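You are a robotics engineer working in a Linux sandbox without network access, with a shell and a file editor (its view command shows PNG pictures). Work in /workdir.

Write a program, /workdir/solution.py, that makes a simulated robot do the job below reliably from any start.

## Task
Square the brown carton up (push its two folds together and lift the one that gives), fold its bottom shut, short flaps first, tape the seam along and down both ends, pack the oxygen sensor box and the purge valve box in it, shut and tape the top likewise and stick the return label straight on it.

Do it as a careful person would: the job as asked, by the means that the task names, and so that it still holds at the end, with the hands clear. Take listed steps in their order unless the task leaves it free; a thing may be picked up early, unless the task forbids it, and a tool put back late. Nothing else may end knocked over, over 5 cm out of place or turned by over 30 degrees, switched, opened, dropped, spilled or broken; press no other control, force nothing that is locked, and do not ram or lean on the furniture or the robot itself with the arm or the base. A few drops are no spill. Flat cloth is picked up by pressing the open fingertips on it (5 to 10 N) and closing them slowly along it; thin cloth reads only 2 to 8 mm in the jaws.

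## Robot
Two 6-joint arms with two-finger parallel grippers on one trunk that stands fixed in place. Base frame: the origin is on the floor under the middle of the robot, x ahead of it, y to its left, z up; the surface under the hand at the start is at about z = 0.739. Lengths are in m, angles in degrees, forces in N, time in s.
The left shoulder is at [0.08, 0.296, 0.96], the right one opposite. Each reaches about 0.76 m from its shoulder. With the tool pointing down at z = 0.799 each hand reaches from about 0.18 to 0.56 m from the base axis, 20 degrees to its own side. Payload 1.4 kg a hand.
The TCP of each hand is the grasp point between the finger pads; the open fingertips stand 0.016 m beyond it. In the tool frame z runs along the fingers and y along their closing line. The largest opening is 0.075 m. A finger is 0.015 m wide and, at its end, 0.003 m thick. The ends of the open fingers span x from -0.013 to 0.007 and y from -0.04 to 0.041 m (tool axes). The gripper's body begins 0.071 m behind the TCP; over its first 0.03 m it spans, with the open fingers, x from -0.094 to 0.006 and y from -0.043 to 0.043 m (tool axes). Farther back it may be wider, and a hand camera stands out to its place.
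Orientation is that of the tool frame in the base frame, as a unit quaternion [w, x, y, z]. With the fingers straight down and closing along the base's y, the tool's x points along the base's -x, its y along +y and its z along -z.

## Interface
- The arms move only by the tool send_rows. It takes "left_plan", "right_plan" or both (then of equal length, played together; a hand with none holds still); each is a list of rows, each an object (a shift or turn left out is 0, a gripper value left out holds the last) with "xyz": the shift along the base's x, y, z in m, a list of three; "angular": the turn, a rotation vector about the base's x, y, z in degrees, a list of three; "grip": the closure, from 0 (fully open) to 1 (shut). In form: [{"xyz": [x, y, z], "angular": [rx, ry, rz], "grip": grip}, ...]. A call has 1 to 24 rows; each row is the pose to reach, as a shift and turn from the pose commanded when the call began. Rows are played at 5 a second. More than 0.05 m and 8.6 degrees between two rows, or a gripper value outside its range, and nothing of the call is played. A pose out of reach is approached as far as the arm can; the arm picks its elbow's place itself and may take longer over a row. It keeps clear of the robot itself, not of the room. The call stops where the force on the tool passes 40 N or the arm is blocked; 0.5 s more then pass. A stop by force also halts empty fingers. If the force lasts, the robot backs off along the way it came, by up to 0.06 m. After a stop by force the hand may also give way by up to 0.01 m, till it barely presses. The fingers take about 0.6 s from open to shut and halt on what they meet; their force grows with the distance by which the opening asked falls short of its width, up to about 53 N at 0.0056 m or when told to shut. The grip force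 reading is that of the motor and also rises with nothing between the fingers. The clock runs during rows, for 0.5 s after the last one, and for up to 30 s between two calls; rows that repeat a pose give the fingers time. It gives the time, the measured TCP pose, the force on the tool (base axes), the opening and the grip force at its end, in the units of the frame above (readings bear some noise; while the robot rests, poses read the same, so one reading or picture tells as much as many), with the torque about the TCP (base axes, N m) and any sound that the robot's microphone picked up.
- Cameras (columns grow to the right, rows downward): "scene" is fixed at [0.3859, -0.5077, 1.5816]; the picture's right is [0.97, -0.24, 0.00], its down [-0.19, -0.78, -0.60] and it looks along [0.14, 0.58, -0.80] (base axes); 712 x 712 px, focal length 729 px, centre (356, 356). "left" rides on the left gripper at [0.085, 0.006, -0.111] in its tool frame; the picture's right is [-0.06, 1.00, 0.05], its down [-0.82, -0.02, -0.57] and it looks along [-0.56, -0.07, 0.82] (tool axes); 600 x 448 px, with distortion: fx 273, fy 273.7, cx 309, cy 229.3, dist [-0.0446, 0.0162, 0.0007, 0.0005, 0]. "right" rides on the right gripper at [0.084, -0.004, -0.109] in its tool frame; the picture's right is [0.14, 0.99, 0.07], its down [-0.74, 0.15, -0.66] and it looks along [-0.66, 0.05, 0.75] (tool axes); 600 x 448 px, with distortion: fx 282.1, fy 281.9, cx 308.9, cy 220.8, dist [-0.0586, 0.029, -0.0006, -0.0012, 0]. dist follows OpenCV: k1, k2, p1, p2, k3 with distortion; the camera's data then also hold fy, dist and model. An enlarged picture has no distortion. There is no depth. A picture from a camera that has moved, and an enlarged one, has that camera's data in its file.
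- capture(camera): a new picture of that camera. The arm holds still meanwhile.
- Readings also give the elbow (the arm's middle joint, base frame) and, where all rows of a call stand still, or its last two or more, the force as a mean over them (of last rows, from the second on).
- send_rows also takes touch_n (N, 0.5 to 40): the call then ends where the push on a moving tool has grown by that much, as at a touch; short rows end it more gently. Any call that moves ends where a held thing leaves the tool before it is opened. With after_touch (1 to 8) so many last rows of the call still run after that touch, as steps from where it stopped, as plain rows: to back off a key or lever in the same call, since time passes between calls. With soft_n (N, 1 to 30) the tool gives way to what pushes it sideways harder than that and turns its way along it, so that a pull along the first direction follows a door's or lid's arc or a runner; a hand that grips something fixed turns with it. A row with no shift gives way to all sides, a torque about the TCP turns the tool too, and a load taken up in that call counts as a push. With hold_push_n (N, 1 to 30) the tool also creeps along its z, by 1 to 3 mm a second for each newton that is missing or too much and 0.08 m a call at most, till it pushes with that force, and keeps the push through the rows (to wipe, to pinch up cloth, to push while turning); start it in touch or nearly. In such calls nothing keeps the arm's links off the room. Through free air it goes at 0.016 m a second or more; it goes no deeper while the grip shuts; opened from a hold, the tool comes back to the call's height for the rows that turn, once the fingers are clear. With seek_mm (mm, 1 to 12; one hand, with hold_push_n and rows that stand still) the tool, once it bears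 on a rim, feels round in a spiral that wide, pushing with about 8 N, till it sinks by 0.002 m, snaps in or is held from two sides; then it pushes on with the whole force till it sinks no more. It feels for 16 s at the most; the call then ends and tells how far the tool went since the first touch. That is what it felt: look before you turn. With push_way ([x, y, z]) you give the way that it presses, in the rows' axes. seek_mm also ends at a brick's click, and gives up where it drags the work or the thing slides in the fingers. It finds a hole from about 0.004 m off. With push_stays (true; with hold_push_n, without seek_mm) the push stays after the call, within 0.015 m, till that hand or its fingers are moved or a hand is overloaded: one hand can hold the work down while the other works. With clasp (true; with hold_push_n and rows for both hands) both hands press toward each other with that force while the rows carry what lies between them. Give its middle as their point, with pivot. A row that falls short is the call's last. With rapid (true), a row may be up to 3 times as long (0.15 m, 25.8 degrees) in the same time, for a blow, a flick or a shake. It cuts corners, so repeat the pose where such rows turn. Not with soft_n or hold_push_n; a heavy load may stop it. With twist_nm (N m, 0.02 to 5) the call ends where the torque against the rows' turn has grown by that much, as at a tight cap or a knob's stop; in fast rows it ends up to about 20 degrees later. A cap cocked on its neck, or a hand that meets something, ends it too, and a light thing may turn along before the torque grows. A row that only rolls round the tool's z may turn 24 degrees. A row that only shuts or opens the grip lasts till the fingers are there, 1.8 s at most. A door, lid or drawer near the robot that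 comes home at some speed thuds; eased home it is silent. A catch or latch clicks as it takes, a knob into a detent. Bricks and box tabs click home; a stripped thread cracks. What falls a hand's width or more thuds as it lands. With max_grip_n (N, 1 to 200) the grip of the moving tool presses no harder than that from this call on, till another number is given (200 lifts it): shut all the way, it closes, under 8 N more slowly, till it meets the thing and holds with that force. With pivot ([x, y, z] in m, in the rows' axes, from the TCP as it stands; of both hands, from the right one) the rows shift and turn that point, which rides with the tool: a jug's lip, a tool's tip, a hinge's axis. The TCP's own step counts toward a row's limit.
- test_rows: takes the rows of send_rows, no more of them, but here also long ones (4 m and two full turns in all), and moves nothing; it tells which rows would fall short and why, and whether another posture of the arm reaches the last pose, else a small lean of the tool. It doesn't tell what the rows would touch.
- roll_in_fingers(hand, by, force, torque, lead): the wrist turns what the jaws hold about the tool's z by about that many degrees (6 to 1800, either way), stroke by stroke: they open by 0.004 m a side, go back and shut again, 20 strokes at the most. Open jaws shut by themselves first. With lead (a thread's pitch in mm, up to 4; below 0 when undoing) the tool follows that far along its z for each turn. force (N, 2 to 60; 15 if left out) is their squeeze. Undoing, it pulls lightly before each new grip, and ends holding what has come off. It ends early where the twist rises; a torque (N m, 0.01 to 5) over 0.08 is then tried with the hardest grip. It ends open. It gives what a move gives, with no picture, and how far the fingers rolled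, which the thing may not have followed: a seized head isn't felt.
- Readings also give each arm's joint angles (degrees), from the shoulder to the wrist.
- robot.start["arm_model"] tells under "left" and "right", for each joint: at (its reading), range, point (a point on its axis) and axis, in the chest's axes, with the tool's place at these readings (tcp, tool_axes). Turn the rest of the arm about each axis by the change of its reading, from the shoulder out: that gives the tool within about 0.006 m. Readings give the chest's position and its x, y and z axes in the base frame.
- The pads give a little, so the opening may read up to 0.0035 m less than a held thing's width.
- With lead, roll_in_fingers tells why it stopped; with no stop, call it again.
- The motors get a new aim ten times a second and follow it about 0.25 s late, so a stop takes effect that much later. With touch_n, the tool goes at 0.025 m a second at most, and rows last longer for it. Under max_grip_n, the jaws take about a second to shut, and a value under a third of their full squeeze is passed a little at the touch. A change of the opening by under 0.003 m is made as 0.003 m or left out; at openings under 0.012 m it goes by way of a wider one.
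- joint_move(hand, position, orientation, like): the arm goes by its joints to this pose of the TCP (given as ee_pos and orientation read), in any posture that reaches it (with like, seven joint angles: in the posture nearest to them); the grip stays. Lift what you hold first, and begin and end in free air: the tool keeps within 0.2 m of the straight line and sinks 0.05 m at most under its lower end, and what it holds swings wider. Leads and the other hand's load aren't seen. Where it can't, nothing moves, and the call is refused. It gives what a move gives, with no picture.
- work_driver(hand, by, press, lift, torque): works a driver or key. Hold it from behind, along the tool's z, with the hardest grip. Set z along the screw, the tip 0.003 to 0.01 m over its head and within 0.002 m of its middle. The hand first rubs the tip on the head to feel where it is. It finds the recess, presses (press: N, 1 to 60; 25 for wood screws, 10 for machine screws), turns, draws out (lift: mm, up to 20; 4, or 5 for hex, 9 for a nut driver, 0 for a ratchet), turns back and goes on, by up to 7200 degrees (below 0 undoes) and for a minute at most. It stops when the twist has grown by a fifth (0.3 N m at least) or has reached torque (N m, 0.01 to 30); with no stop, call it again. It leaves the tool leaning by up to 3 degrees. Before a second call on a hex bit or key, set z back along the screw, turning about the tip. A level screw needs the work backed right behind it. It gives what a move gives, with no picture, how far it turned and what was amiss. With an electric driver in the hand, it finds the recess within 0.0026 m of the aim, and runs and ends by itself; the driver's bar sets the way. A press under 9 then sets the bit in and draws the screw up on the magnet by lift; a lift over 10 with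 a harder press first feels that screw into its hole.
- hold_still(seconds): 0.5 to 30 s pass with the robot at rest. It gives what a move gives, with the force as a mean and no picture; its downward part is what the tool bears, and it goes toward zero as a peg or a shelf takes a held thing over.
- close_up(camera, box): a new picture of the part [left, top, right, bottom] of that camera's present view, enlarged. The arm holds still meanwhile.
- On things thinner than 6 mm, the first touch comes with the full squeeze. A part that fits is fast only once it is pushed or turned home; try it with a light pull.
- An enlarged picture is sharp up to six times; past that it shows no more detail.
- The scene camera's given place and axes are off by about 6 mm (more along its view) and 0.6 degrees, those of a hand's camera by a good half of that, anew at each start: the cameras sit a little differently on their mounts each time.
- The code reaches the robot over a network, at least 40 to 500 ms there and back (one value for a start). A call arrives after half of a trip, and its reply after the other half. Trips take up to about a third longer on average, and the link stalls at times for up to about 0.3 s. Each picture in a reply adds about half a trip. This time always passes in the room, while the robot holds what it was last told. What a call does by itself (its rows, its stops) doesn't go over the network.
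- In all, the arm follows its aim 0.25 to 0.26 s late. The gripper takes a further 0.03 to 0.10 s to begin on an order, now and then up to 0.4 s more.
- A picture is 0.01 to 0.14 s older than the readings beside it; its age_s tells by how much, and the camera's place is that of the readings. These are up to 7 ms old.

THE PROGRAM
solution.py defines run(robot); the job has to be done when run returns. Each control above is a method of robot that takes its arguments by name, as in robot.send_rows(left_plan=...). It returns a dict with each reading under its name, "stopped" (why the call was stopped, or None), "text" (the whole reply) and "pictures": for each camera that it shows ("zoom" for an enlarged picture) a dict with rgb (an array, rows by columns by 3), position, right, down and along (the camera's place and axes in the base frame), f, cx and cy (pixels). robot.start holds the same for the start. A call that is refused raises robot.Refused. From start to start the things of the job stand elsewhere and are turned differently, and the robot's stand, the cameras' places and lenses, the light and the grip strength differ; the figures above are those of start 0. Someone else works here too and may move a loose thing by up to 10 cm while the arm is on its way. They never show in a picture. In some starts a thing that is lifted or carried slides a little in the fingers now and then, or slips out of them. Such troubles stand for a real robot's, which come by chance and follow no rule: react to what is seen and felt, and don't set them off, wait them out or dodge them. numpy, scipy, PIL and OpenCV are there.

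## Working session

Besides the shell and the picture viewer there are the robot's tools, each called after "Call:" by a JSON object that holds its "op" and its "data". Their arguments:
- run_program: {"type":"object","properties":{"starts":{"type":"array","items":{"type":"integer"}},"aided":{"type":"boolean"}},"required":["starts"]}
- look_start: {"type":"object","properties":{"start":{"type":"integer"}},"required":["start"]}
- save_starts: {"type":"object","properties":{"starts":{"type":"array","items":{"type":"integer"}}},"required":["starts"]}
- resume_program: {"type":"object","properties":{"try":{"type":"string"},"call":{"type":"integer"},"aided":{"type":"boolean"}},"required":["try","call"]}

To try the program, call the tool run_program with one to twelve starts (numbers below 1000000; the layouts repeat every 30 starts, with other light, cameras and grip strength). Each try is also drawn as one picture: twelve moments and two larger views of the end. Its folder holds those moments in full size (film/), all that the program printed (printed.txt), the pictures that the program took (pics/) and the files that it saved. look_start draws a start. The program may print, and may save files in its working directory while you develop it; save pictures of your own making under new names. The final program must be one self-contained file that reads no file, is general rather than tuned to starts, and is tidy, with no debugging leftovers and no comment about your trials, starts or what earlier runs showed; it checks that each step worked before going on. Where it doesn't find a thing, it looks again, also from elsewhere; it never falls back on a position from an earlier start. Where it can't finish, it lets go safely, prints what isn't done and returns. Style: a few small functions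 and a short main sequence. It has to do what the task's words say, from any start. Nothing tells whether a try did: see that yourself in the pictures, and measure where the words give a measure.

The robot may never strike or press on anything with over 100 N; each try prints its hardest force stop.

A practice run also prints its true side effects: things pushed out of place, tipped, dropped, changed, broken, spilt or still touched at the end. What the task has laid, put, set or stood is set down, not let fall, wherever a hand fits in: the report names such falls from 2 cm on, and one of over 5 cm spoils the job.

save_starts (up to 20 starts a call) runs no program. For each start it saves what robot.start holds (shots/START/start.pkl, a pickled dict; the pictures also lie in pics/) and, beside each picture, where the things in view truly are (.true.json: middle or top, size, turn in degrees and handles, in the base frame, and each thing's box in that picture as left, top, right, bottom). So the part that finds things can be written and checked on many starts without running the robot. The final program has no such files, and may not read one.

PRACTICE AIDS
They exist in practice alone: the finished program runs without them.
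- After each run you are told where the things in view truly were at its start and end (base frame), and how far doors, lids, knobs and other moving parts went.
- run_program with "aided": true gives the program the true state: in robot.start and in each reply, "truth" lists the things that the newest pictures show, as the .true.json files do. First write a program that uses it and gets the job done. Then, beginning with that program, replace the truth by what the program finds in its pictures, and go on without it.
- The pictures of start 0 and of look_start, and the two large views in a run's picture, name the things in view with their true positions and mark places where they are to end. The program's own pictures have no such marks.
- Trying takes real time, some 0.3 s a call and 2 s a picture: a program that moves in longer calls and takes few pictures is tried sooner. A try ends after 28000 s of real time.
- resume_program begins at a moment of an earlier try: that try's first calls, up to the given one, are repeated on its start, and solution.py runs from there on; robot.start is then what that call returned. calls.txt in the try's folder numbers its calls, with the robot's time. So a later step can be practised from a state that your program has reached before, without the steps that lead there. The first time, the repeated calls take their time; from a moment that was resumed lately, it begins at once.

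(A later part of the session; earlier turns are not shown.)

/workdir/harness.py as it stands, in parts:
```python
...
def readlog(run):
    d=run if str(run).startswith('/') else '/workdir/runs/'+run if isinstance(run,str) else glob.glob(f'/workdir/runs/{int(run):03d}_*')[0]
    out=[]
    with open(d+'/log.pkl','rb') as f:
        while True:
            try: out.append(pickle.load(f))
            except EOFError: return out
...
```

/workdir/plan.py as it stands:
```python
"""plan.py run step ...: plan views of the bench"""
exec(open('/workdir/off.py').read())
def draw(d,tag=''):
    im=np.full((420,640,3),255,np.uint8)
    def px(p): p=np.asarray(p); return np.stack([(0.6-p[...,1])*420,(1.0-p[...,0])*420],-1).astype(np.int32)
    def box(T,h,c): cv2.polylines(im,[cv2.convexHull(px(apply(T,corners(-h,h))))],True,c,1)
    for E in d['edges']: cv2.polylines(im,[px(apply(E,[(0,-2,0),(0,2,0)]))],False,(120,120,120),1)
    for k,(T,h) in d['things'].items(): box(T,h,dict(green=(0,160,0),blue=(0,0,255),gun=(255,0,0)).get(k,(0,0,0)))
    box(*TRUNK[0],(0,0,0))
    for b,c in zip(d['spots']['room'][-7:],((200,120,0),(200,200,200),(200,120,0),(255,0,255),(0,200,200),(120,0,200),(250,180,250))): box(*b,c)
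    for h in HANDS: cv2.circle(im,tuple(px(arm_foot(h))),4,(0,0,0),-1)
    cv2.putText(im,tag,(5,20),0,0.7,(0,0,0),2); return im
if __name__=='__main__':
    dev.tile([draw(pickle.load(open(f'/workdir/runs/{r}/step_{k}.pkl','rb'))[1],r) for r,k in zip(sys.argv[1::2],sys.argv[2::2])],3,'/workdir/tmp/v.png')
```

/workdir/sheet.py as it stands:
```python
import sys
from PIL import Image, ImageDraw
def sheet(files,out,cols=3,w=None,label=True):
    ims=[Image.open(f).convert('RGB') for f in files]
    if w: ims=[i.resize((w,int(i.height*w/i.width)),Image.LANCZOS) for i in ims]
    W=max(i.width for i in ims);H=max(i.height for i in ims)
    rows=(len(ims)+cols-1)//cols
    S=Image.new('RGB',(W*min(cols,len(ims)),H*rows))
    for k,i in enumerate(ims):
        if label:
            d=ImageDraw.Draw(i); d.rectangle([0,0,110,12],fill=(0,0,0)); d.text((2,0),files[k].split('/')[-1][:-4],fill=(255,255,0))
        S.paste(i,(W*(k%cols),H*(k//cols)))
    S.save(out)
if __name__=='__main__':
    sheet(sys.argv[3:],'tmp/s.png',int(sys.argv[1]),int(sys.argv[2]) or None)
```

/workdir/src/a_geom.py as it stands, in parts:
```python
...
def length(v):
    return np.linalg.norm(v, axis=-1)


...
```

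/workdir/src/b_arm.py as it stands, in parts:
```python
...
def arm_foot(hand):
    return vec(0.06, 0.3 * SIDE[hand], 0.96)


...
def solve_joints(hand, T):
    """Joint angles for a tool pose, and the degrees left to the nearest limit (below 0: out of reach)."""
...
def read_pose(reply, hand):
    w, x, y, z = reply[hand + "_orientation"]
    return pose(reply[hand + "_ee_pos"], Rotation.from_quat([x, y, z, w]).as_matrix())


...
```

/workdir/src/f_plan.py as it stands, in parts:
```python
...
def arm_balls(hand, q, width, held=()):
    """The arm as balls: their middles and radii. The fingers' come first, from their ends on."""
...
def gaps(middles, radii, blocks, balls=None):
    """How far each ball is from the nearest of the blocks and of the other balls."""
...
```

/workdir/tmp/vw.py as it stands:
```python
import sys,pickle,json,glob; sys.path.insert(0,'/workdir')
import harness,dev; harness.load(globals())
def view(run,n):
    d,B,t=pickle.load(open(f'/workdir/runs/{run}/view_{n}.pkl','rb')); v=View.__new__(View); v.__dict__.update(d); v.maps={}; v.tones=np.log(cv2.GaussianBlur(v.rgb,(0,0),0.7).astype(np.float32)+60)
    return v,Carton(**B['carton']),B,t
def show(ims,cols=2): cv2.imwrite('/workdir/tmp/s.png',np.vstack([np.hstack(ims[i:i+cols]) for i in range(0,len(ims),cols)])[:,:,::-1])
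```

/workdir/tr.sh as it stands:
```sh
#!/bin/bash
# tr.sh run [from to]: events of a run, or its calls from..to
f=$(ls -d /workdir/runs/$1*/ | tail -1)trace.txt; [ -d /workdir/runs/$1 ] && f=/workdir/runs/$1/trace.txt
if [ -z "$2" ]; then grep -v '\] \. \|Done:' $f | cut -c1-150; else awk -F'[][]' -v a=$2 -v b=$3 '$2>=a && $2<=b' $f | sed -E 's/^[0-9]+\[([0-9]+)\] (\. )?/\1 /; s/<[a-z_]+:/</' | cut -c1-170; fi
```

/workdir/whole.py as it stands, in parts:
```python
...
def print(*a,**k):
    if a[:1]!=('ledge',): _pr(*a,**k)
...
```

Call:
{"op": "run_program", "data": {"starts": [2,3,4,5,7,8], "aided": true}}

```text
start 2: the program ran to its end; ended at 1419 s after 626 calls; force stops 1, the hardest at 47 N; side effects: ship label is still touched; picture: runs/118_start2/film.png
truly, at the start (base frame, m): oxygen sensor box middle [0.313, 0.187, 0.749], turned -132.0 degrees; brown carton inside top [0.392, -0.187, 0.819], turned -49.0 degrees; purge valve box middle [0.474, 0.08, 0.752], turned 61.0 degrees; return label middle [0.586, 0.07, 0.806], turned -68.0 degrees; brown carton left bottom flap middle [0.335, -0.19, 0.739], turned to 0.0 degrees (shut 90.0, open 0.0); brown carton front bottom flap middle [0.355, -0.219, 0.732], turned to 0.0 degrees (shut 90.0, open 0.0); brown carton left wall middle [0.403, -0.131, 0.739], turned to 2.0 degrees (shut 90.0, open 0.0); brown carton left top flap middle [0.471, -0.072, 0.739], turned to 0.0 degrees (shut 90.0, open 0.0); brown carton front top flap middle [0.497, -0.096, 0.732], turned to 0.0 degrees (shut 90.0, open 0.0); brown carton back bottom flap middle [0.466, -0.348, 0.742], turned to 0.0 degrees (shut 90.0, open 0.0); brown carton back wall middle [0.537, -0.286, 0.742], turned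 to 178.0 degrees (shut 90.0, open 0.0); brown carton right bottom flap middle [0.491, -0.372, 0.735], turned to -0.0 degrees (shut 90.0, open 0.0); brown carton back top flap middle [0.608, -0.225, 0.742], turned to 0.0 degrees (shut 90.0, open 0.0)
truly, at the end (base frame, m): brown carton middle [0.473, -0.036, 0.783], turned -56.0 degrees; return label middle [0.285, 0.408, 0.976], turned 114.0 degrees; brown carton back top flap middle [0.367, -0.112, 0.833], turned to 90.4 degrees (shut 90.0, open 0.0); brown carton right top flap middle [0.446, -0.152, 0.826], turned to 94.4 degrees (shut 90.0, open 0.0); brown carton back wall middle [0.331, -0.136, 0.783], turned to 91.2 degrees (shut 90.0, open 0.0); brown carton right wall middle [0.471, -0.187, 0.783], turned to 88.8 degrees (shut 90.0, open 0.0); brown carton front top flap middle [0.438, -0.06, 0.833], turned to 90.5 degrees (shut 90.0, open 0.0); brown carton left top flap middle [0.359, -0.02, 0.826], turned to 94.5 degrees (shut 90.0, open 0.0); red tape gun middle [0.361, -0.726, 0.759], turned 8.0 degrees
truly, parts that move: brown carton left bottom flap turns from 90 (shut) to 0 (open) degrees: 0 at the start, -0.4 to 158.5 on the way, 89.7 at the end; brown carton front bottom flap turns from 90 (shut) to 0 (open) degrees: 0 at the start, -1.1 to 90.5 on the way, 90 at the end; brown carton left wall turns from 90 (shut) to 0 (open) degrees: 2 at the start, 2 to 135 on the way, 88.8 at the end; brown carton left top flap turns from 90 (shut) to 0 (open) degrees: 0 at the start, -0.6 to 157.2 on the way, 94.5 at the end; brown carton front top flap turns from 90 (shut) to 0 (open) degrees: 0 at the start, -0.9 to 90.5 on the way, 90.5 at the end; brown carton back bottom flap turns from 90 (shut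) to 0 (open) degrees: 0 at the start, -3.9 to 90.4 on the way, 90 at the end; brown carton back wall turns from 90 (shut) to 0 (open) degrees: 178 at the start, 45 to 178 on the way, 91.2 at the end; brown carton right bottom flap turns from 90 (shut) to 0 (open) degrees: -0 at the start, -0.1 to 155.8 on the way, 89.7 at the end
/workdir/harness.py:87: UserWarning: Optimal rotation is not uniquely or poorly defined for the given sets of vectors.
  a,b=np.array(a),np.array(b); Rm=g['Rotation'].align_vectors(b-b.mean(0),a-a.mean(0))[0].as_matrix()
11[531] Trouble: stopped in row 1 (left hand): the force on the tool passed it
11[560] Trouble: the return label is not to be seen
11[580] Trouble: the return label is not to be seen
11[599] Trouble: the return label is not to be seen
11[618] Trouble: the return label is not to be seen
11[626] Stopped: a step went wrong five times. Not done: sticking the label on
calls 626 1827 s real

start 3: the program ran to its end; ended at 1725 s after 651 calls; force stops 0; side effects: none; picture: runs/118_start3/film.png
truly, at the start (base frame, m): brown carton middle [0.403, -0.101, 0.739], turned -103.0 degrees; oxygen sensor box middle [0.353, 0.163, 0.755], turned -123.0 degrees; brown carton inside top [0.359, -0.091, 0.826], turned -103.0 degrees; purge valve box middle [0.474, 0.072, 0.758], turned -15.0 degrees; return label middle [0.609, -0.046, 0.812], turned -111.0 degrees; brown carton back bottom flap middle [0.274, -0.246, 0.749], turned to 0.0 degrees (shut 90.0, open 0.0); brown carton back wall middle [0.365, -0.266, 0.749], turned to 178.0 degrees (shut 90.0, open 0.0); brown carton front bottom flap middle [0.311, -0.08, 0.739], turned to 0.0 degrees (shut 90.0, open 0.0); brown carton left bottom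 flap middle [0.323, -0.046, 0.746], turned to 0.0 degrees (shut 90.0, open 0.0); brown carton right wall middle [0.357, -0.301, 0.742], turned to 2.0 degrees (shut 90.0, open 0.0); brown carton left wall middle [0.41, -0.066, 0.746], turned to 2.0 degrees (shut 90.0, open 0.0); brown carton back top flap middle [0.457, -0.287, 0.749], turned to 0.0 degrees (shut 90.0, open 0.0); brown carton front top flap middle [0.494, -0.121, 0.739], turned to 0.0 degrees (shut 90.0, open 0.0); brown carton left top flap middle [0.498, -0.086, 0.746], turned to 0.0 degrees (shut 90.0, open 0.0)
truly, at the end (base frame, m): brown carton middle [0.482, -0.035, 0.79], turned -54.0 degrees; oxygen sensor box middle [0.412, -0.085, 0.803], turned -145.0 degrees; return label middle [0.609, -0.046, 0.812], turned -111.0 degrees; brown carton back top flap middle [0.37, -0.118, 0.866], turned to 53.7 degrees (shut 90.0, open 0.0); brown carton right top flap middle [0.458, -0.151, 0.833], turned to 94.6 degrees (shut 90.0, open 0.0); brown carton back wall middle [0.342, -0.138, 0.79], turned to 90.6 degrees (shut 90.0, open 0.0); brown carton right wall middle [0.483, -0.186, 0.79], turned to 89.4 degrees (shut 90.0, open 0.0); brown carton front top flap middle [0.454, -0.056, 0.866], turned to 53.6 degrees (shut 90.0, open 0.0); red tape gun middle [0.374, -0.706, 0.766], turned 10.0 degrees; brown carton left top flap middle [0.366, -0.023, 0.832], turned to 96.5 degrees (shut 90.0, open 0.0)
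truly, parts that move: brown carton back bottom flap turns from 90 (shut) to 0 (open) degrees: 0 at the start, -4.6 to 90.6 on the way, 90 at the end; brown carton back wall turns from 90 (shut) to 0 (open) degrees: 178 at the start, 45 to 178 on the way, 90.6 at the end; brown carton front bottom flap turns from 90 (shut) to 0 (open) degrees: 0 at the start, -1 to 90.6 on the way, 90 at the end; brown carton left bottom flap turns from 90 (shut) to 0 (open) degrees: 0 at the start, 0 to 159 on the way, 89.7 at the end; brown carton right wall turns from 90 (shut) to 0 (open) degrees: 2 at the start, 2 to 135 on the way, 89.4 at the end; brown carton left wall turns from 90 (shut) to 0 (open) degrees: 2 at the start, 2 to 135 on the way, 89.4 at the end; brown carton back top flap turns from 90 (shut) to 0 (open) degrees: 0 at the start, -0.2 to 90.7 on the way, 53.7 at the end; brown carton front top flap turns from 90 (shut) to 0 (open) degrees: 0 at the start, -1.2 to 90.6 on the way, 53.6 at the end
/workdir/harness.py:87: UserWarning: Optimal rotation is not uniquely or poorly defined for the given sets of vectors.
  a,b=np.array(a),np.array(b); Rm=g['Rotation'].align_vectors(b-b.mean(0),a-a.mean(0))[0].as_matrix()
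10[470] Trouble: a long flap has sprung up
10[512] Trouble: a long flap has sprung up
10[554] Trouble: a long flap has sprung up
10[599] Trouble: a long flap has sprung up
10[642] Trouble: a long flap has sprung up
10[651] Stopped: a step went wrong five times. Not done: shutting and taping t
calls 651 1924 s real

start 4: the program ran to its end; ended at 1483 s after 645 calls; force stops 0; side effects: none; picture: runs/118_start4/film.png
truly, at the start (base frame, m): brown carton middle [0.398, -0.053, 0.734], turned -48.0 degrees; oxygen sensor box middle [0.331, 0.153, 0.75], turned -99.0 degrees; brown carton inside top [0.364, -0.083, 0.821], turned -48.0 degrees; purge valve box middle [0.447, 0.256, 0.753], turned 146.0 degrees; return label middle [0.569, 0.211, 0.807], turned -92.0 degrees; brown carton left bottom flap middle [0.307, -0.087, 0.741], turned to 0.0 degrees (shut 90.0, open 0.0); brown carton front bottom flap middle [0.327, -0.116, 0.734], turned to 0.0 degrees (shut 90.0, open 0.0); brown carton left wall middle [0.374, -0.027, 0.741], turned to 2.0 degrees (shut 90.0, open 0.0); brown carton left top flap middle [0.442, 0.033, 0.741], turned to 0.0 degrees (shut 90.0, open 0.0); brown carton front top flap middle [0.468, 0.009, 0.734], turned to 0.0 degrees (shut 90.0, open 0.0); brown carton back bottom flap middle [0.44, -0.243, 0.744], turned to 0.0 degrees (shut 90.0, open 0.0); label feeder middle [0.595, 0.21, 0.77], turned -92.0 degrees; brown carton back wall middle [0.51, -0.181, 0.744], turned to 178.0 degrees (shut 90.0, open 0.0); brown carton right bottom flap middle [0.466, -0.267, 0.737], turned to -0.0 degrees (shut 90.0, open 0.0); brown carton right wall middle [0.534, -0.207, 0.737], turned to 2.0 degrees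 (shut 90.0, open 0.0); brown carton back top flap middle [0.581, -0.118, 0.744], turned to 0.0 degrees (shut 90.0, open 0.0)
truly, at the end (base frame, m): brown carton middle [0.475, -0.041, 0.785], turned -56.0 degrees; return label middle [0.442, -0.065, 0.837], turned -146.0 degrees; brown carton right top flap middle [0.446, -0.156, 0.828], turned to 94.0 degrees (shut 90.0, open 0.0); brown carton back top flap middle [0.367, -0.115, 0.835], turned to 90.4 degrees (shut 90.0, open 0.0); brown carton back wall middle [0.331, -0.139, 0.785], turned to 90.9 degrees (shut 90.0, open 0.0); brown carton right wall middle [0.47, -0.192, 0.785], turned to 89.1 degrees (shut 90.0, open 0.0); red tape gun middle [0.544, -0.452, 0.761], turned 14.0 degrees; brown carton front top flap middle [0.439, -0.065, 0.835], turned to 90.6 degrees (shut 90.0, open 0.0); brown carton left top flap middle [0.36, -0.024, 0.826], turned to 96.5 degrees (shut 90.0, open 0.0); label feeder middle [0.595, 0.21, 0.77], turned -92.0 degrees
truly, parts that move: brown carton left bottom flap turns from 90 (shut) to 0 (open) degrees: 0 at the start, -0.8 to 161.1 on the way, 89.7 at the end; brown carton front bottom flap turns from 90 (shut) to 0 (open) degrees: 0 at the start, -1 to 90.6 on the way, 90 at the end; brown carton left wall turns from 90 (shut) to 0 (open) degrees: 2 at the start, 2 to 135 on the way, 89.1 at the end; brown carton left top flap turns from 90 (shut) to 0 (open) degrees: 0 at the start, -0.1 to 159.6 on the way, 96.5 at the end; brown carton front top flap turns from 90 (shut) to 0 (open) degrees: 0 at the start, -1.7 to 90.6 on the way, 90.6 at the end; brown carton back bottom flap turns from 90 (shut) to 0 (open) degrees: 0 at the start, -4.6 to 90.5 on the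 way, 90 at the end; brown carton back wall turns from 90 (shut) to 0 (open) degrees: 178 at the start, 45 to 178 on the way, 90.9 at the end; brown carton right bottom flap turns from 90 (shut) to 0 (open) degrees: -0 at the start, -0 to 153.5 on the way, 89.7 at the end
2[89] Trouble: out of reach
/workdir/harness.py:87: UserWarning: Optimal rotation is not uniquely or poorly defined for the given sets of vectors.
  a,b=np.array(a),np.array(b); Rm=g['Rotation'].align_vectors(b-b.mean(0),a-a.mean(0))[0].as_matrix()
calls 645 1801 s real

start 5: the program ran to its end; ended at 1573 s after 696 calls; force stops 0; side effects: none; picture: runs/118_start5/film.png
truly, at the start (base frame, m): brown carton middle [0.525, -0.103, 0.734], turned -85.0 degrees; oxygen sensor box middle [0.386, 0.105, 0.75], turned 95.0 degrees; brown carton inside top [0.481, -0.106, 0.821], turned -85.0 degrees; purge valve box middle [0.492, 0.252, 0.753], turned 134.0 degrees; return label middle [0.642, 0.203, 0.807], turned -101.0 degrees; brown carton left bottom flap middle [0.433, -0.075, 0.741], turned to 0.0 degrees (shut 90.0, open 0.0); brown carton front bottom flap middle [0.432, -0.111, 0.734], turned to 0.0 degrees (shut 90.0, open 0.0); brown carton back bottom flap middle [0.447, -0.28, 0.744], turned to 0.0 degrees (shut 90.0, open 0.0); brown carton left wall middle [0.522, -0.068, 0.741], turned to 2.0 degrees (shut 90.0, open 0.0); brown carton right bottom flap middle [0.454, -0.315, 0.737], turned to -0.0 degrees (shut 90.0, open 0.0); brown carton back wall middle [0.54, -0.272, 0.744], turned to 178.0 degrees (shut 90.0, open 0.0); brown carton right wall middle [0.543, -0.307, 0.737], turned to 2.0 degrees (shut 90.0, open 0.0); brown carton left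 top flap middle [0.612, -0.06, 0.741], turned to 0.0 degrees (shut 90.0, open 0.0); brown carton front top flap middle [0.619, -0.094, 0.734], turned to 0.0 degrees (shut 90.0, open 0.0); label feeder middle [0.668, 0.198, 0.77], turned -101.0 degrees; brown carton back top flap middle [0.634, -0.263, 0.744], turned to 0.0 degrees (shut 90.0, open 0.0)
truly, at the end (base frame, m): brown carton middle [0.483, -0.03, 0.785], turned -55.0 degrees; return label middle [0.451, -0.061, 0.837], turned -145.0 degrees; brown carton right top flap middle [0.457, -0.146, 0.829], turned to 92.9 degrees (shut 90.0, open 0.0); brown carton back top flap middle [0.378, -0.108, 0.835], turned to 90.3 degrees (shut 90.0, open 0.0); red tape gun middle [0.488, -0.538, 0.761], turned 49.0 degrees; brown carton back wall middle [0.343, -0.132, 0.785], turned to 91.5 degrees (shut 90.0, open 0.0); brown carton right wall middle [0.483, -0.181, 0.785], turned to 88.5 degrees (shut 90.0, open 0.0); brown carton front top flap middle [0.447, -0.054, 0.835], turned to 90.4 degrees (shut 90.0, open 0.0); brown carton left top flap middle [0.369, -0.016, 0.828], turned to 94.8 degrees (shut 90.0, open 0.0)
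truly, parts that move: brown carton left bottom flap turns from 90 (shut) to 0 (open) degrees: 0 at the start, -0.1 to 157.7 on the way, 89.7 at the end; brown carton front bottom flap turns from 90 (shut) to 0 (open) degrees: 0 at the start, -1.1 to 90.4 on the way, 90 at the end; brown carton back bottom flap turns from 90 (shut) to 0 (open) degrees: 0 at the start, -4.7 to 90.6 on the way, 90 at the end; brown carton left wall turns from 90 (shut) to 0 (open) degrees: 2 at the start, 2 to 135 on the way, 88.5 at the end; brown carton right bottom flap turns from 90 (shut) to 0 (open) degrees: -0 at the start, -0 to 155.4 on the way, 89.7 at the end; brown carton back wall turns from 90 (shut) to 0 (open) degrees: 178 at the start, 45 to 178 on the way, 91.5 at the end; brown carton right wall turns from 90 (shut) to 0 (open) degrees: 2 at the start, 2 to 135 on the way, 88.5 at the end; brown carton left top flap turns from 90 (shut) to 0 (open) degrees: 0 at the start, 0 to 158.8 on the way, 94.8 at the end
5[228] Trouble: a long flap has sprung up
5[312] Trouble: the seam is not taped from end to end
/workdir/harness.py:87: UserWarning: Optimal rotation is not uniquely or poorly defined for the given sets of vectors.
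  a,b=np.array(a),np.array(b); Rm=g['Rotation'].align_vectors(b-b.mean(0),a-a.mean(0))[0].as_matrix()
calls 696 1957 s real

start 7: the program ran to its end; ended at 748 s after 322 calls; force stops 0; side effects: none; picture: runs/118_start7/film.png
truly, at the start (base frame, m): brown carton middle [0.489, -0.193, 0.751], turned -66.0 degrees; oxygen sensor box middle [0.453, 0.028, 0.768], turned 77.0 degrees; brown carton inside top [0.448, -0.212, 0.838], turned -66.0 degrees; purge valve box middle [0.466, 0.194, 0.771], turned -139.0 degrees; return label middle [0.629, 0.07, 0.825], turned -112.0 degrees; brown carton left bottom flap middle [0.392, -0.198, 0.758], turned to 0.0 degrees (shut 90.0, open 0.0); brown carton front bottom flap middle [0.403, -0.232, 0.751], turned to 0.0 degrees (shut 90.0, open 0.0); brown carton left wall middle [0.474, -0.161, 0.758], turned to 2.0 degrees (shut 90.0, open 0.0); brown carton left top flap middle [0.556, -0.124, 0.758], turned to 0.0 degrees (shut 90.0, open 0.0); brown carton back bottom flap middle [0.473, -0.387, 0.761], turned to 0.0 degrees (shut 90.0, open 0.0); brown carton front top flap middle [0.574, -0.155, 0.751], turned to 0.0 degrees (shut 90.0, open 0.0); brown carton back wall middle [0.558, -0.348, 0.761], turned to 178.0 degrees (shut 90.0, open 0.0); brown carton right bottom flap middle [0.491, -0.417, 0.754], turned to -0.0 degrees (shut 90.0, open 0.0); brown carton back top flap middle [0.644, -0.31, 0.761], turned to 0.0 degrees (shut 90.0, open 0.0); label feeder middle [0.653, 0.06, 0.787], turned -112.0 degrees
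truly, at the end (base frame, m): oxygen sensor box middle [0.4, 0.29, 0.768], turned -140.0 degrees; brown carton inside top [0.43, -0.171, 0.838], turned -113.0 degrees; purge valve box middle [0.466, 0.194, 0.771], turned -139.0 degrees; return label middle [0.629, 0.07, 0.825], turned -112.0 degrees; brown carton back bottom flap middle [0.319, -0.308, 0.761], turned to 0.4 degrees (shut 90.0, open 0.0); brown carton right bottom flap middle [0.309, -0.342, 0.754], turned to -0.0 degrees (shut 90.0, open 0.0); brown carton back wall middle [0.406, -0.345, 0.761], turned to 178.0 degrees (shut 90.0, open 0.0); brown carton right wall middle [0.392, -0.377, 0.754], turned to 2.0 degrees (shut 90.0, open 0.0); brown carton right top flap middle [0.475, -0.412, 0.754], turned to 0.1 degrees (shut 90.0, open 0.0); brown carton back top flap middle [0.492, -0.381, 0.761], turned to 0.0 degrees (shut 90.0, open 0.0); brown carton front bottom flap middle [0.385, -0.152, 0.751], turned to 0.1 degrees (shut 90.0, open 0.0); brown carton left bottom flap middle [0.402, -0.121, 0.758], turned to 0.1 degrees (shut 90.0, open 0.0); brown carton left wall middle [0.485, -0.155, 0.758], turned to 2.0 degrees (shut 90.0, open 0.0); red tape gun middle [0.464, -0.629, 0.778], turned 24.0 degrees; brown carton front top flap middle [0.558, -0.224, 0.751], turned to 0.3 degrees (shut 90.0, open 0.0); brown carton left top flap middle [0.568, -0.19, 0.758], turned to 0.0 degrees (shut 90.0, open 0.0)
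truly, parts that move: brown carton left bottom flap turns from 90 (shut) to 0 (open) degrees: 0 at the start, 0 to 0.1 on the way, 0.1 at the end; brown carton front bottom flap turns from 90 (shut) to 0 (open) degrees: 0 at the start, 0 to 0.2 on the way, 0.1 at the end; brown carton left wall turns from 90 (shut) to 0 (open) degrees: 2 at the start, 2 to 2 on the way, 2 at the end; brown carton left top flap turns from 90 (shut) to 0 (open) degrees: 0 at the start, 0 to 0 on the way, 0 at the end; brown carton back bottom flap turns from 90 (shut) to 0 (open) degrees: 0 at the start, 0 to 0.4 on the way, 0.4 at the end; brown carton front top flap turns from 90 (shut) to 0 (open) degrees: 0 at the start, 0 to 0.3 on the way, 0.3 at the end; brown carton back wall turns from 90 (shut) to 0 (open) degrees: 178 at the start, 178 to 178 on the way, 178 at the end; brown carton right bottom flap turns from 90 (shut) to 0 (open) degrees: -0 at the start, -0.1 to -0 on the way, -0 at the end
0[29] Trouble: stopped in row 3 (left hand): the held thing left the tool
2[136] Trouble: the finger is not on the flap
2[181] Trouble: the finger is not on the flap
2[225] Trouble: the finger is not on the flap
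2[269] Trouble: the finger is not on the flap
2[313] Trouble: the finger is not on the flap
2[322] Stopped: a step went wrong five times. Not done: squaring the carton u
calls 322 669 s real

start 8: the program ran to its end; ended at 378 s after 164 calls; force stops 0; side effects: none; picture: runs/118_start8/film.png
truly, at the start (base frame, m): brown carton middle [0.373, -0.16, 0.745], turned -93.0 degrees; oxygen sensor box middle [0.559, 0.071, 0.762], turned 167.0 degrees; brown carton inside top [0.329, -0.158, 0.831], turned -93.0 degrees; purge valve box middle [0.414, 0.102, 0.765], turned -1.0 degrees; return label middle [0.573, -0.036, 0.818], turned -115.0 degrees; brown carton front bottom flap middle [0.28, -0.155, 0.745], turned to 0.0 degrees (shut 90.0, open 0.0); brown carton back bottom flap middle [0.271, -0.325, 0.754], turned to 0.0 degrees (shut 90.0, open 0.0); brown carton back wall middle [0.364, -0.33, 0.754], turned to 178.0 degrees (shut 90.0, open 0.0); brown carton left bottom flap middle [0.285, -0.12, 0.752], turned to 0.0 degrees (shut 90.0, open 0.0); brown carton left wall middle [0.375, -0.125, 0.752], turned to 2.0 degrees (shut 90.0, open 0.0); brown carton front top flap middle [0.467, -0.165, 0.745], turned to 0.0 degrees (shut 90.0, open 0.0); brown carton back top flap middle [0.458, -0.335, 0.754], turned to 0.0 degrees (shut 90.0, open 0.0); brown carton left top flap middle [0.465, -0.13, 0.752], turned to 0.0 degrees (shut 90.0, open 0.0); label feeder middle [0.597, -0.047, 0.78], turned -115.0 degrees
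truly, at the end (base frame, m): brown carton middle [0.415, -0.277, 0.745], turned -124.0 degrees; oxygen sensor box middle [0.559, 0.071, 0.762], turned 167.0 degrees; brown carton inside top [0.378, -0.252, 0.831], turned -124.0 degrees; purge valve box middle [0.413, 0.174, 0.765], turned 6.0 degrees; return label middle [0.573, -0.036, 0.818], turned -115.0 degrees; brown carton back wall middle [0.321, -0.419, 0.754], turned to 178.0 degrees (shut 90.0, open 0.0); brown carton back bottom flap middle [0.243, -0.367, 0.754], turned to 0.0 degrees (shut 90.0, open 0.0); brown carton back top flap middle [0.399, -0.471, 0.754], turned to 0.0 degrees (shut 90.0, open 0.0); brown carton front bottom flap middle [0.337, -0.225, 0.745], turned to 0.0 degrees (shut 90.0, open 0.0); brown carton left wall middle [0.435, -0.248, 0.752], turned to 2.0 degrees (shut 90.0, open 0.0); brown carton left bottom flap middle [0.36, -0.198, 0.752], turned to 0.0 degrees (shut 90.0, open 0.0); brown carton front top flap middle [0.493, -0.329, 0.745], turned to 0.0 degrees (shut 90.0, open 0.0); brown carton left top flap middle [0.509, -0.298, 0.752], turned to 0.0 degrees (shut 90.0, open 0.0); red tape gun middle [0.419, -0.657, 0.772], turned 22.0 degrees
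truly, parts that move: brown carton front bottom flap turns from 90 (shut) to 0 (open) degrees: 0 at the start, 0 to 0 on the way, 0 at the end; brown carton back bottom flap turns from 90 (shut) to 0 (open) degrees: 0 at the start, 0 to 0 on the way, 0 at the end; brown carton back wall turns from 90 (shut) to 0 (open) degrees: 178 at the start, 178 to 178 on the way, 178 at the end; brown carton left bottom flap turns from 90 (shut) to 0 (open) degrees: 0 at the start, 0 to 0 on the way, 0 at the end; brown carton left wall turns from 90 (shut) to 0 (open) degrees: 2 at the start, 2 to 2 on the way, 2 at the end; brown carton front top flap turns from 90 (shut) to 0 (open) degrees: 0 at the start, 0 to 0 on the way, 0 at the end; brown carton back top flap turns from 90 (shut) to 0 (open) degrees: 0 at the start, 0 to 0 on the way, 0 at the end; brown carton left top flap turns from 90 (shut) to 0 (open) degrees: 0 at the start, 0 to 0 on the way, 0 at the end
2[68] Trouble: out of reach
2[90] Trouble: out of reach
2[112] Trouble: out of reach
2[133] Trouble: out of reach
2[154] Trouble: out of reach
2[164] Stopped: a step went wrong five times. Not done: squaring the carton u
calls 164 319 s real
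```

```bash
cd /workdir; grep -h "ledge" runs/118_start*/trace.txt | grep '!' | tr '\n' ' '; echo; for s in 8 4; do grep "out of reach" runs/118_start$s/trace.txt | head -1 | cut -c1-260; done; ./tr.sh 118_start8 58 68 | cut -c1-120; ./tr.sh 118_start4 87 89| cut -c1-120; ./tr.sh 118_start7 122 136 | cut -c1-120
```

```text
2[95] ! ledge 3.1 2[96] ! ledge 3.1 2[88] ! ledge 2.6 2[89] ! ledge 2.6 2[133] ! ledge 2.6 2[134] ! ledge 2.6 2[92] ! ledge 2.3 2[93] ! ledge 2.2 2[136] ! ledge -85.9 2[181] ! ledge -87.0 2[225] ! ledge -85.0 2[269] ! ledge -85.0 2[313] ! ledge -86.3 
2[68] ! [68] left hand out of reach, approached as far as the arm can row 2 (row 2: the arm would meet the robot's body; short by 0.01 m and 0.0 degrees)
2[89] ! [89] right hand out of reach, approached as far as the arm can row 3 (row 3: the arm would meet the robot's body; short by 0.007 m and 1.0 degrees)
58 slide_carton:24<96 off 4 -103 0, 0 0 -31 op 2 fl 0 0 0 0 | 13 10 2 F -3 6 7 ; -5 10 1 F -2 6 7 
59 slide_carton:24<96 off 4 -103 0, 0 0 -30 op 2 fl 0 0 0 0 | 17 12 3 F 4 -2 6 ; -7 11 1 F -3 4 7 
60 slide_carton:25<96 off 4 -104 0, 0 0 -30 op 2 fl 0 0 0 0 | 1 0 5 F -3 4 0 ; -2 2 1 F 2 -2 -2 
61 slide_carton:26<96 off 4 -104 0, 0 0 -30 op 2 fl 0 0 0 0 | 1 2 -3 F 2 -1 -1 ; 2 1 1 F 0 -1 -1 
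62 go:152<176 off 6 8 0, 0 0 1 op 2 fl 0 0 0 0 | 0 1 -5 F 4 -4 0 ; 2 1 1 F 0 0 -2 
63 go:152<176 off 6 8 0, 0 0 1 op 2 fl 0 0 0 0 | 0 1 -6 F 2 -2 0 ; 0 4 -1 F -1 0 0 
65 seen 0.92 off 0 0 0, 0 0 0 op 2 fl 0 0 0 0 / 2 fl 0 0 0 0
66 go:152<54 off 0 0 0, 0 0 0 op 2 fl 0 0 0 0 | 1 1 4 F 0 0 1 ; -1 3 -1 F 0 1 1 
67 go:152<54 off 0 0 0, 0 0 0 op 2 fl 0 0 0 0 | 0 1 -2 F 2 -3 0 ; -1 3 -1 F 1 2 0 
68 ! [68] left hand out of reach, approached as far as the arm can row 2 (row 2: the arm would meet the robot's body; sh
68 hold_ledge:55<72 off 0 0 0, 0 0 0 op 2 fl 0 0 0 0 | 0 1 27 F -1 5 1 ; -1 3 -1 F 0 1 0 
68 ! Trouble: out of reach
87 go:152<73 off 6 -4 1, 0 0 -2 op 2 fl 0 0 0 0 | 0 6 -2 F -2 1 20 ; -1 2 1 F 0 1 1 
88 raise_walls:74<97 off 6 -4 1, 0 0 -2 op 2 fl 0 0 0 0 | 0 6 -2 F -2 0 19 ; -1 0 -3 F -1 1 2 
89 ! [89] right hand out of reach, approached as far as the arm can row 3 (row 3: the arm would meet the robot's body; s
89 raise_walls:75<97 off 6 -4 1, 0 0 -2 op 2 fl 0 0 0 0 | 0 6 -2 F -1 0 20 ; -3 2 0 F 0 -5 -2 
89 ! Trouble: out of reach
122 go:152<176 off 4 -5 1, 0 0 2 op 2 fl 0 0 0 0 | 1 4 -2 F 2 -1 0 ; 0 1 0 F 1 -1 0 
124 seen 0.98 off -1 -2 1, 0 0 0 op 2 fl 0 0 0 0 / 2 fl 0 0 0 0
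125 go:152<54 off -1 -2 1, 0 0 0 op 2 fl 0 0 0 0 | 9 27 33 F -3 6 1 ; 0 1 1 F 0 0 1 
126 go:152<54 off -1 -2 1, 0 0 0 op 2 fl 0 0 0 0 | 1 3 0 F -1 4 0 ; 0 1 1 F 2 -1 1 
127 hold_ledge:55<72 off -1 -2 1, 0 0 0 op 2 fl 0 0 0 0 | 0 2 1 F -1 3 1 ; 0 1 1 F 2 -1 2 
128 hold_ledge:56<72 off -1 -2 1, 0 0 0 op 2 fl 0 0 0 0 | -6 17 -21 F 1 0 1 ; 0 1 1 F 1 -1 1 
129 hold_ledge:58<72 off -1 -2 1, 0 0 0 op 2 fl 0 0 0 0 | -1 5 -2 F -1 4 2 ; 0 1 1 F 1 0 1 
130 hold_ledge:59<72 off -1 -2 1, 0 0 0 op 2 fl 0 0 0 0 | -9 5 0 F -4 5 1 ; 0 1 1 F 1 0 1 
131 hold_ledge:60<72 off -1 -2 1, 0 0 0 op 2 fl 0 0 0 0 | -15 18 -29 F -2 1 2 ; 0 1 1 F 1 -1 1 
132 hold_ledge:61<72 off -1 -2 1, 0 0 0 op 2 fl 0 0 0 0 | -22 58 -66 F 2 -7 -3 ; 0 1 1 F 2 0 1 
133 hold_ledge:62<72 off -1 -2 1, 0 0 0 op 2 fl 0 0 0 0 | -40 90 -91 F 1 -3 0 ; 0 1 1 F 2 0 0 
134 go:152<73 off -1 -2 1, 0 0 0 op 2 fl 0 0 0 0 | -41 90 -91 F 1 0 2 ; -3 -1 1 F -1 4 1 
135 raise_walls:74<97 off -1 -2 1, 0 0 0 op 2 fl 0 0 0 0 | -41 90 -91 F -1 0 1 ; -3 -2 -4 F 0 0 2 
136 raise_walls:75<97 off 6 8 2, 0 0 -1 op 2 fl 0 0 0 0 | -41 90 -91 F 0 0 1 ; -3 13 1 F 2 -2 -1 
136 ! ledge -85.9
136 ! Trouble: the finger is not on the flap
```

```bash
cd /workdir && cat tmp/v.py | head -30; ls runs/118_start7/film runs/118_start8/film | tr '\n' ' '; python3 sheet.py 3 500 $(ls runs/118_start7/film/* | sed -n '6p;8p;10p') $(ls runs/118_start8/film/* | sed -n '6p;8p;10p')
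```

```text
__name__='x'
exec(open('/workdir/whole.py').read()); _l=harness.load; 
src=open('/workdir/plan.py').read().replace("exec(open('/workdir/off.py').read())",''); exec(src)
ims=[]
for s in map(int,sys.argv[1:]):
    OUT.clear(); B=bench_of(s); clear_boxes(B); park_gun(B); print(s,OUT)
    ims.append(draw(dict(edges=B.edges,things=B.things,spots=B.spots.__dict__),str(s)))
dev.tile(ims,3,'/workdir/tmp/v.png')
runs/118_start7/film: 00_0s.png 01_25s.png 02_72s.png 03_100s.png 04_131s.png 05_169s.png 06_229s.png 07_293s.png 08_372s.png 09_462s.png 10_607s.png 11_748s.png  runs/118_start8/film: 00_0s.png 01_21s.png 02_52s.png 03_80s.png 04_97s.png 05_117s.png 06_144s.png 07_170s.png 08_207s.png 09_271s.png 10_322s.png 11_378s.png 
```

View /workdir/tmp/s.png

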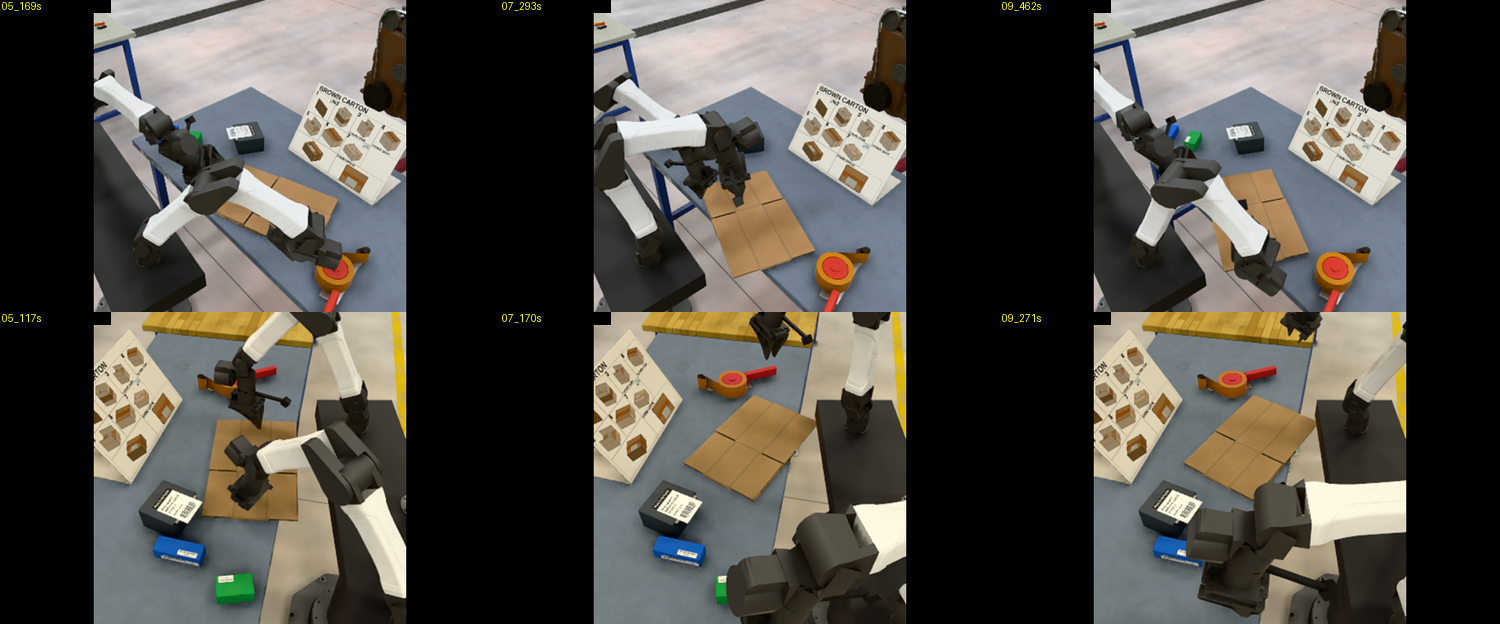

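```bash
cd /workdir && cat lg.py | head -20; grep -l "meet the robot's body" runs/*/trace.txt runs/*/printed.txt 2>/dev/null | tr '\n' ' '; sed -n 1,60p harness.py
```

```text
import sys
exec(open('/workdir/off.py').read())
run=sys.argv[1]; run=int(run) if run.isdigit() else run
a,b=int(sys.argv[2]),int(sys.argv[3])
for l in harness.readlog(run):
    r=l['reply']
    if a<=l['n']<=b and 'left_ee_pos' in r:
        tips=[]
        for h in HANDS:
            arm=Arm.__new__(Arm); arm.__dict__.update(l['arms'][h]); arm.note(r); p=apply(arm.at(),arm.end); tips.append((p,((p-apply(arm.goal,arm.end))*1000).round().astype(int),arm.force.round().astype(int),round(arm.width,3)))
        print(l['n'],l['name'][:4],r.get('t'),*tips[0],'|',*tips[1],'d %.3f'%length(tips[0][0]-tips[1][0]),[ (k,v) for k,v in r.items() if not k.startswith(('left','right','chest','t','pic','stop'))] or '')
runs/087_start3/trace.txt runs/096_start4/trace.txt runs/101_start0/trace.txt runs/101_start1/trace.txt runs/118_start4/trace.txt runs/118_start8/trace.txt runs/011_start16/printed.txt runs/037_start0/printed.txt """development harness: logs calls, lets experiments resume."""
import os,sys,glob,pickle,time,json,numpy as np
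np.set_printoptions(precision=3,suppress=True,linewidth=160)
def load(g):
    for f in sorted(glob.glob('/workdir/src/*.py')): exec(compile(open(f).read(),f,'exec'),g)
    wr=g['within_reach']
    def within_reach(hand,T):
        U=wr(hand,T)
        if U is not T:
            d=np.linalg.norm(U[:3,3]-T[:3,3]); a=np.linalg.norm(g['turn_of'](U[:3,:3]@T[:3,:3].T))
            if (d>0.003 or a>8) and g.get('_last')!=(hand,LOG[0].n): g['_last']=(hand,LOG[0].n); (g['OUT'].append if 'OUT' in g else print)(f'clamp {hand[0]} {d*1000:.0f}mm {a:.0f}deg')
        return U
    g['within_reach']=within_reach
LOG=[None]
class Log:
    def __init__(s,robot,n0=0):
        s.r=robot; s.start=robot.start; s.Refused=robot.Refused; s.n=n0; s.f=open('log.pkl','ab'); s.truth={}; s.t0=time.time()
        s.note(robot.start); s.hook=None; s.mem={}; s.A=None; LOG[0]=s
    def note(s,r):
        t=r.get('truth') if isinstance(r,dict) else None
        if t:
            s.fresh={x['name']:x for x in (t['things'] if isinstance(t,dict) else t)}
            s.truth.update(s.fresh)
    def __getattr__(s,name):
        fn=getattr(s.r,name)
        def call(**k):
            t=time.time(); r=fn(**k); s.n+=1; s.note(r)
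            pickle.dump(dict(n=s.n,arms={h:dict(a.__dict__) for h,a in s.A.items()} if s.A else None,mem=s.mem,name=name,args=k,dt=time.time()-t,reply={a:b for a,b in r.items() if a!='pictures'},pics=list(r.get('pictures',{}))),s.f); s.f.flush()
            if r.get('stopped'): print(f'[{s.n}] STOPPED',r['stopped'][:150])
            for key in r:
                if 'reach' in key or 'clear' in key: print(f'[{s.n}]',key,r[key])
            if s.hook: s.hook(name,r)
            return r
        return call
def readlog(run):
    d=run if str(run).startswith('/') else '/workdir/runs/'+run if isinstance(run,str) else glob.glob(f'/workdir/runs/{int(run):03d}_*')[0]
    out=[]
    with open(d+'/log.pkl','rb') as f:
        while True:
            try: out.append(pickle.load(f))
            except EOFError: return out
def state(R,tag='',cam='scene'):
    if cam: R.capture(camera=cam)
    T=R.fresh; c=T.get('brown carton',{})
    w=[(180-T['brown carton back wall']['now']) if 'back' in n else T[n]['now'] for n in T if n.endswith('wall')]
    f=lambda e:' '.join(f"{n[0].upper()}{T['brown carton %s %s flap'%(n,e)]['now']:.0f}" if 'brown carton %s %s flap'%(n,e) in T else n[0]+'?' for n in ('left','right','front','back'))
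    print(f'[{R.n}] {tag}: c',c.get('centre'),'yaw',c.get('yaw'),'tilt',c.get('tilt'),'wall',w[:1],'bot',f('bottom'),'top',f('top'))
def save(R,**k): pickle.dump(k,open(f'state_{R.n}.pkl','wb'))
def restore(run,n):
    return pickle.load(open(glob.glob(f'/workdir/runs/{int(run):03d}_*')[0]+f'/state_{n}.pkl','rb'))

def begin(robot,g,run=None,n=0):
    R=Log(robot,n)
    if run:
        L=[l for l in readlog(run) if l['n']<=n]
        assert L[-1]['n']==n
        for l in L: R.note(l['reply']); pickle.dump(l,R.f)
        R.note(robot.start)
        if 'left_ee_pos' not in R.start: R.start=[l['reply'] for l in L if 'left_ee_pos' in l['reply']][-1]
    A=g['Arms'](R); R.A=A
```

```bash
cd /workdir && cat > tmp/t.py <<'E'
exec(open('/workdir/tmp/vw.py').read())
ok=[]
for run in ['087_start3','096_start4','101_start0','101_start1']+[r[5:] for r in glob.glob('runs/118*')+glob.glob('runs/109*')]:
    for l in harness.readlog(run):
        r=l['reply']
        if 'left_ee_pos' not in r: continue
        for h in HANDS:
            m,rad=arm_balls(h,solve_joints(h,read_pose(r,h))[0],r[h+'_grip_width']); g=gaps(m,rad,TRUNK); k=g.argmin()
            sh=length(m-arm_foot(h)-0.03*Z)[:HAND_BALLS]-rad[:HAND_BALLS]-0.08; so=length(m-arm_foot(OTHER[h])-0.03*Z)-rad-0.08
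            row=(round(1000*g[k]),run,l['n'],h,int(k),m[k].round(3),'own',round(1000*sh.min()),'other',round(1000*so.min()))
            if "robot's body" in r['text'] and h+' hand out' in r['text']: print('HIT',*row)
            elif g[k]<0.025: ok.append(row)
seen=set()
for row in sorted(ok,key=lambda r:r[0]):
    if (row[1],row[3],row[4]) not in seen: seen.add((row[1],row[3],row[4])); print(*row)
    if len(seen)>12: break
E
python3 tmp/t.py
```

```text
HIT -3 087_start3 72 left 34 [ 0.18  -0.134  0.921] own 241 other 45
HIT -3 087_start3 75 left 34 [ 0.18  -0.136  0.92 ] own 243 other 43
HIT 77 096_start4 171 right 40 [ 0.249 -0.209  0.874] own 105 other 405
HIT 78 096_start4 177 right 40 [ 0.25  -0.209  0.873] own 104 other 405
HIT -16 101_start0 423 left 43 [0.134 0.019 0.949] own 207 other 152
HIT -10 101_start0 426 left 43 [0.108 0.029 0.955] own 193 other 131
HIT 55 101_start1 455 right 40 [ 0.13  -0.3    0.997] own -31 other 449
HIT 9 118_start8 68 left 30 [ 0.179 -0.235  0.874] own 385 other 65
HIT 9 118_start8 69 left 30 [ 0.179 -0.235  0.874] own 385 other 65
HIT 10 118_start8 90 left 30 [ 0.18  -0.236  0.874] own 385 other 65
HIT 10 118_start8 91 left 30 [ 0.18  -0.236  0.874] own 385 other 65
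HIT 9 118_start8 112 left 30 [ 0.179 -0.235  0.874] own 384 other 65
HIT 9 118_start8 113 left 30 [ 0.179 -0.235  0.875] own 384 other 65
HIT 10 118_start8 133 left 30 [ 0.18  -0.234  0.874] own 385 other 67
HIT 10 118_start8 134 left 30 [ 0.18  -0.234  0.874] own 385 other 67
HIT 9 118_start8 154 left 30 [ 0.179 -0.236  0.875] own 385 other 64
HIT 9 118_start8 155 left 30 [ 0.179 -0.236  0.875] own 385 other 64
HIT 3 118_start4 89 right 40 [ 0.164 -0.441  0.863] own 114 other 546
-15 101_start0 424 left 43 [0.134 0.018 0.95 ] own 208 other 151
-10 118_start2 502 right 33 [0.159 0.11  0.942] own 259 other 83
-9 109_start2 590 right 33 [0.156 0.108 0.943] own 255 other 82
-7 118_start4 561 right 34 [0.136 0.1   0.946] own 253 other 85
-3 087_start3 73 left 34 [ 0.18  -0.135  0.92 ] own 242 other 44
1 118_start4 94 right 40 [ 0.165 -0.437  0.865] own 112 other 545
1 109_start0 532 right 33 [0.156 0.101 0.953] own 240 other 86
2 118_start5 610 right 33 [0.157 0.117 0.955] own 260 other 73
4 109_start6 606 right 34 [0.139 0.097 0.957] own 253 other 84
9 118_start8 70 left 30 [ 0.179 -0.234  0.872] own 385 other 65
9 109_start0 271 left 40 [0.18  0.077 0.83 ] own 127 other 261
11 118_start3 296 left 40 [0.183 0.063 0.859] own 154 other 303
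11 109_start2 316 left 40 [0.177 0.132 0.82 ] own 100 other 303
```

```bash
cd /workdir && cat whole.py | cut -c1-220; grep -n "def bench_of" -A14 *.py | cut -d- -f3- | head -20 | cut -c1-220
```

```text
"""dry run of the whole job on recorded layouts: whole.py first last layouts..."""
import os; os.environ['OMP_NUM_THREADS']=os.environ['OPENBLAS_NUM_THREADS']='1'
exec(open('/workdir/off.py').read())
import time
LAY=pickle.load(open('/workdir/cache/lay.pkl','rb')); OUT=[]
exec(open('/workdir/costs.py').read())
LIM={'way':0.9,'choose_spot':1,'free_place':1,'Fold':0.8,'plan_crease':1.5,'plan_box':2,'plan_rise':2,'lead':0.8,'plan_pinch':1,'slide':0.8,'plan_label':1,'hold_b':3.2,'':1}
def cost_note(what,hand,value):
    if value>=[l for k,l in LIM.items() if what.startswith(k)][0]: OUT.append(f"{what} {hand if isinstance(hand,str) or what in('plan_crease','plan_box_grasp') else ''} {value:.1f}")
Bench.find=lambda *a:None
Bench.see_carton=lambda s,*a:[s.look(h,s.carton.frame[:3,3],vec(*SIDES[0])+0.5*SIDE[h]*Y,0.4) for h in HANDS]
View=lambda *a:None
def _take(s,name,hand,grasp,width,force): s.loads[hand]=name,grasp; s.arms.grip(hand,1-width/0.075)
Bench.take=_take
flap_is_up=lambda *a:False; read_flaps=lambda v,c:c; true_grasp=lambda v,g:g; seam_is_taped=lambda B:True
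_play=Arms.play
def play(s,waiting,*a):
    worst=1
    for row in waiting[::2]+waiting[-1:]:
        b=[arm_balls(h,solve_joints(h,row.get(h,s[h].told))[0],s[h].width) for h in HANDS]
        d=length(b[0][0][24:,None]-b[1][0][24:])-b[0][1][24:,None]-b[1][1][24:]; worst=min(worst,d.min())
    if worst<0.012:
        f=sys._getframe(2); OUT.append(f'ARMS {f.f_back.f_code.co_name}:{f.f_back.f_lineno}/{f.f_code.co_name} {1000*worst:.0f}')
    return _play(s,waiting,*a)
Arms.play=play
_pr=print
def print(*a,**k):
    if a[:1]!=('ledge',): _pr(*a,**k)
def bench_of(s):
    C,things,E=LAY[s]; st=dev.start(s); R=FakeRobot(st); A=R.A=Arms(R)
    for h in HANDS: A[h].mount=inv(A[h].read)@camera_pose(st['pictures'][h])
    A.swing(dict(left=1,right=1),**{h:tool_pose(h,vec(*q)) for h,q in zip(HANDS,LOOKOUTS[-1])})
    B=Bench(A,C,E); B.things=dict(things)
    B.things['leaflet']=things['leaflet'][0]@turned(Y,-60)@pose((0.15,0,-0.02)),vec(0.15,0.22,0.02)
    B.things['feeder']=things['label'][0]@pose((0.026,0,-FEEDER[2])),FEEDER; B.spots=Spots(B); return B
if __name__=='__main__':
  for s in map(int,sys.argv[2:]):
    t0=time.time(); OUT.clear(); B=bench_of(s)
    for k,(name,step) in enumerate(STEPS[:int(sys.argv[1])]):
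        OUT.append(f'#{k}')
        try: step(B)
        except Failed as e: OUT.append(f'FAILED {e}')
    print(s,'; '.join(OUT).replace('; #',' #').replace('  ',' '),'%.0fs %d calls'%(time.time()-t0,B.arms.robot.n),flush=True)
whole.py:29:def bench_of(s):
    C,things,E=LAY[s]; st=dev.start(s); R=FakeRobot(st); A=R.A=Arms(R)
    for h in HANDS: A[h].mount=inv(A[h].read)@camera_pose(st['pictures'][h])
    A.swing(dict(left=1,right=1),**{h:tool_pose(h,vec(*q)) for h,q in zip(HANDS,LOOKOUTS[-1])})
    B=Bench(A,C,E); B.things=dict(things)
    B.things['leaflet']=things['leaflet'][0]@turned(Y,-60)@pose((0.15,0,-0.02)),vec(0.15,0.22,0.02)
    B.things['feeder']=things['label'][0]@pose((0.026,0,-FEEDER[2])),FEEDER; B.spots=Spots(B); return B
if __name__=='__main__':
  for s in map(int,sys.argv[2:]):
    t0=time.time(); OUT.clear(); B=bench_of(s)
    for k,(name,step) in enumerate(STEPS[:int(sys.argv[1])]):
        OUT.append(f'#{k}')
        try: step(B)
        except Failed as e: OUT.append(f'FAILED {e}')
    print(s,'; '.join(OUT).replace('; #',' #').replace('  ',' '),'%.0fs %d calls'%(time.time()-t0,B.arms.robot.n),flush=True)
```

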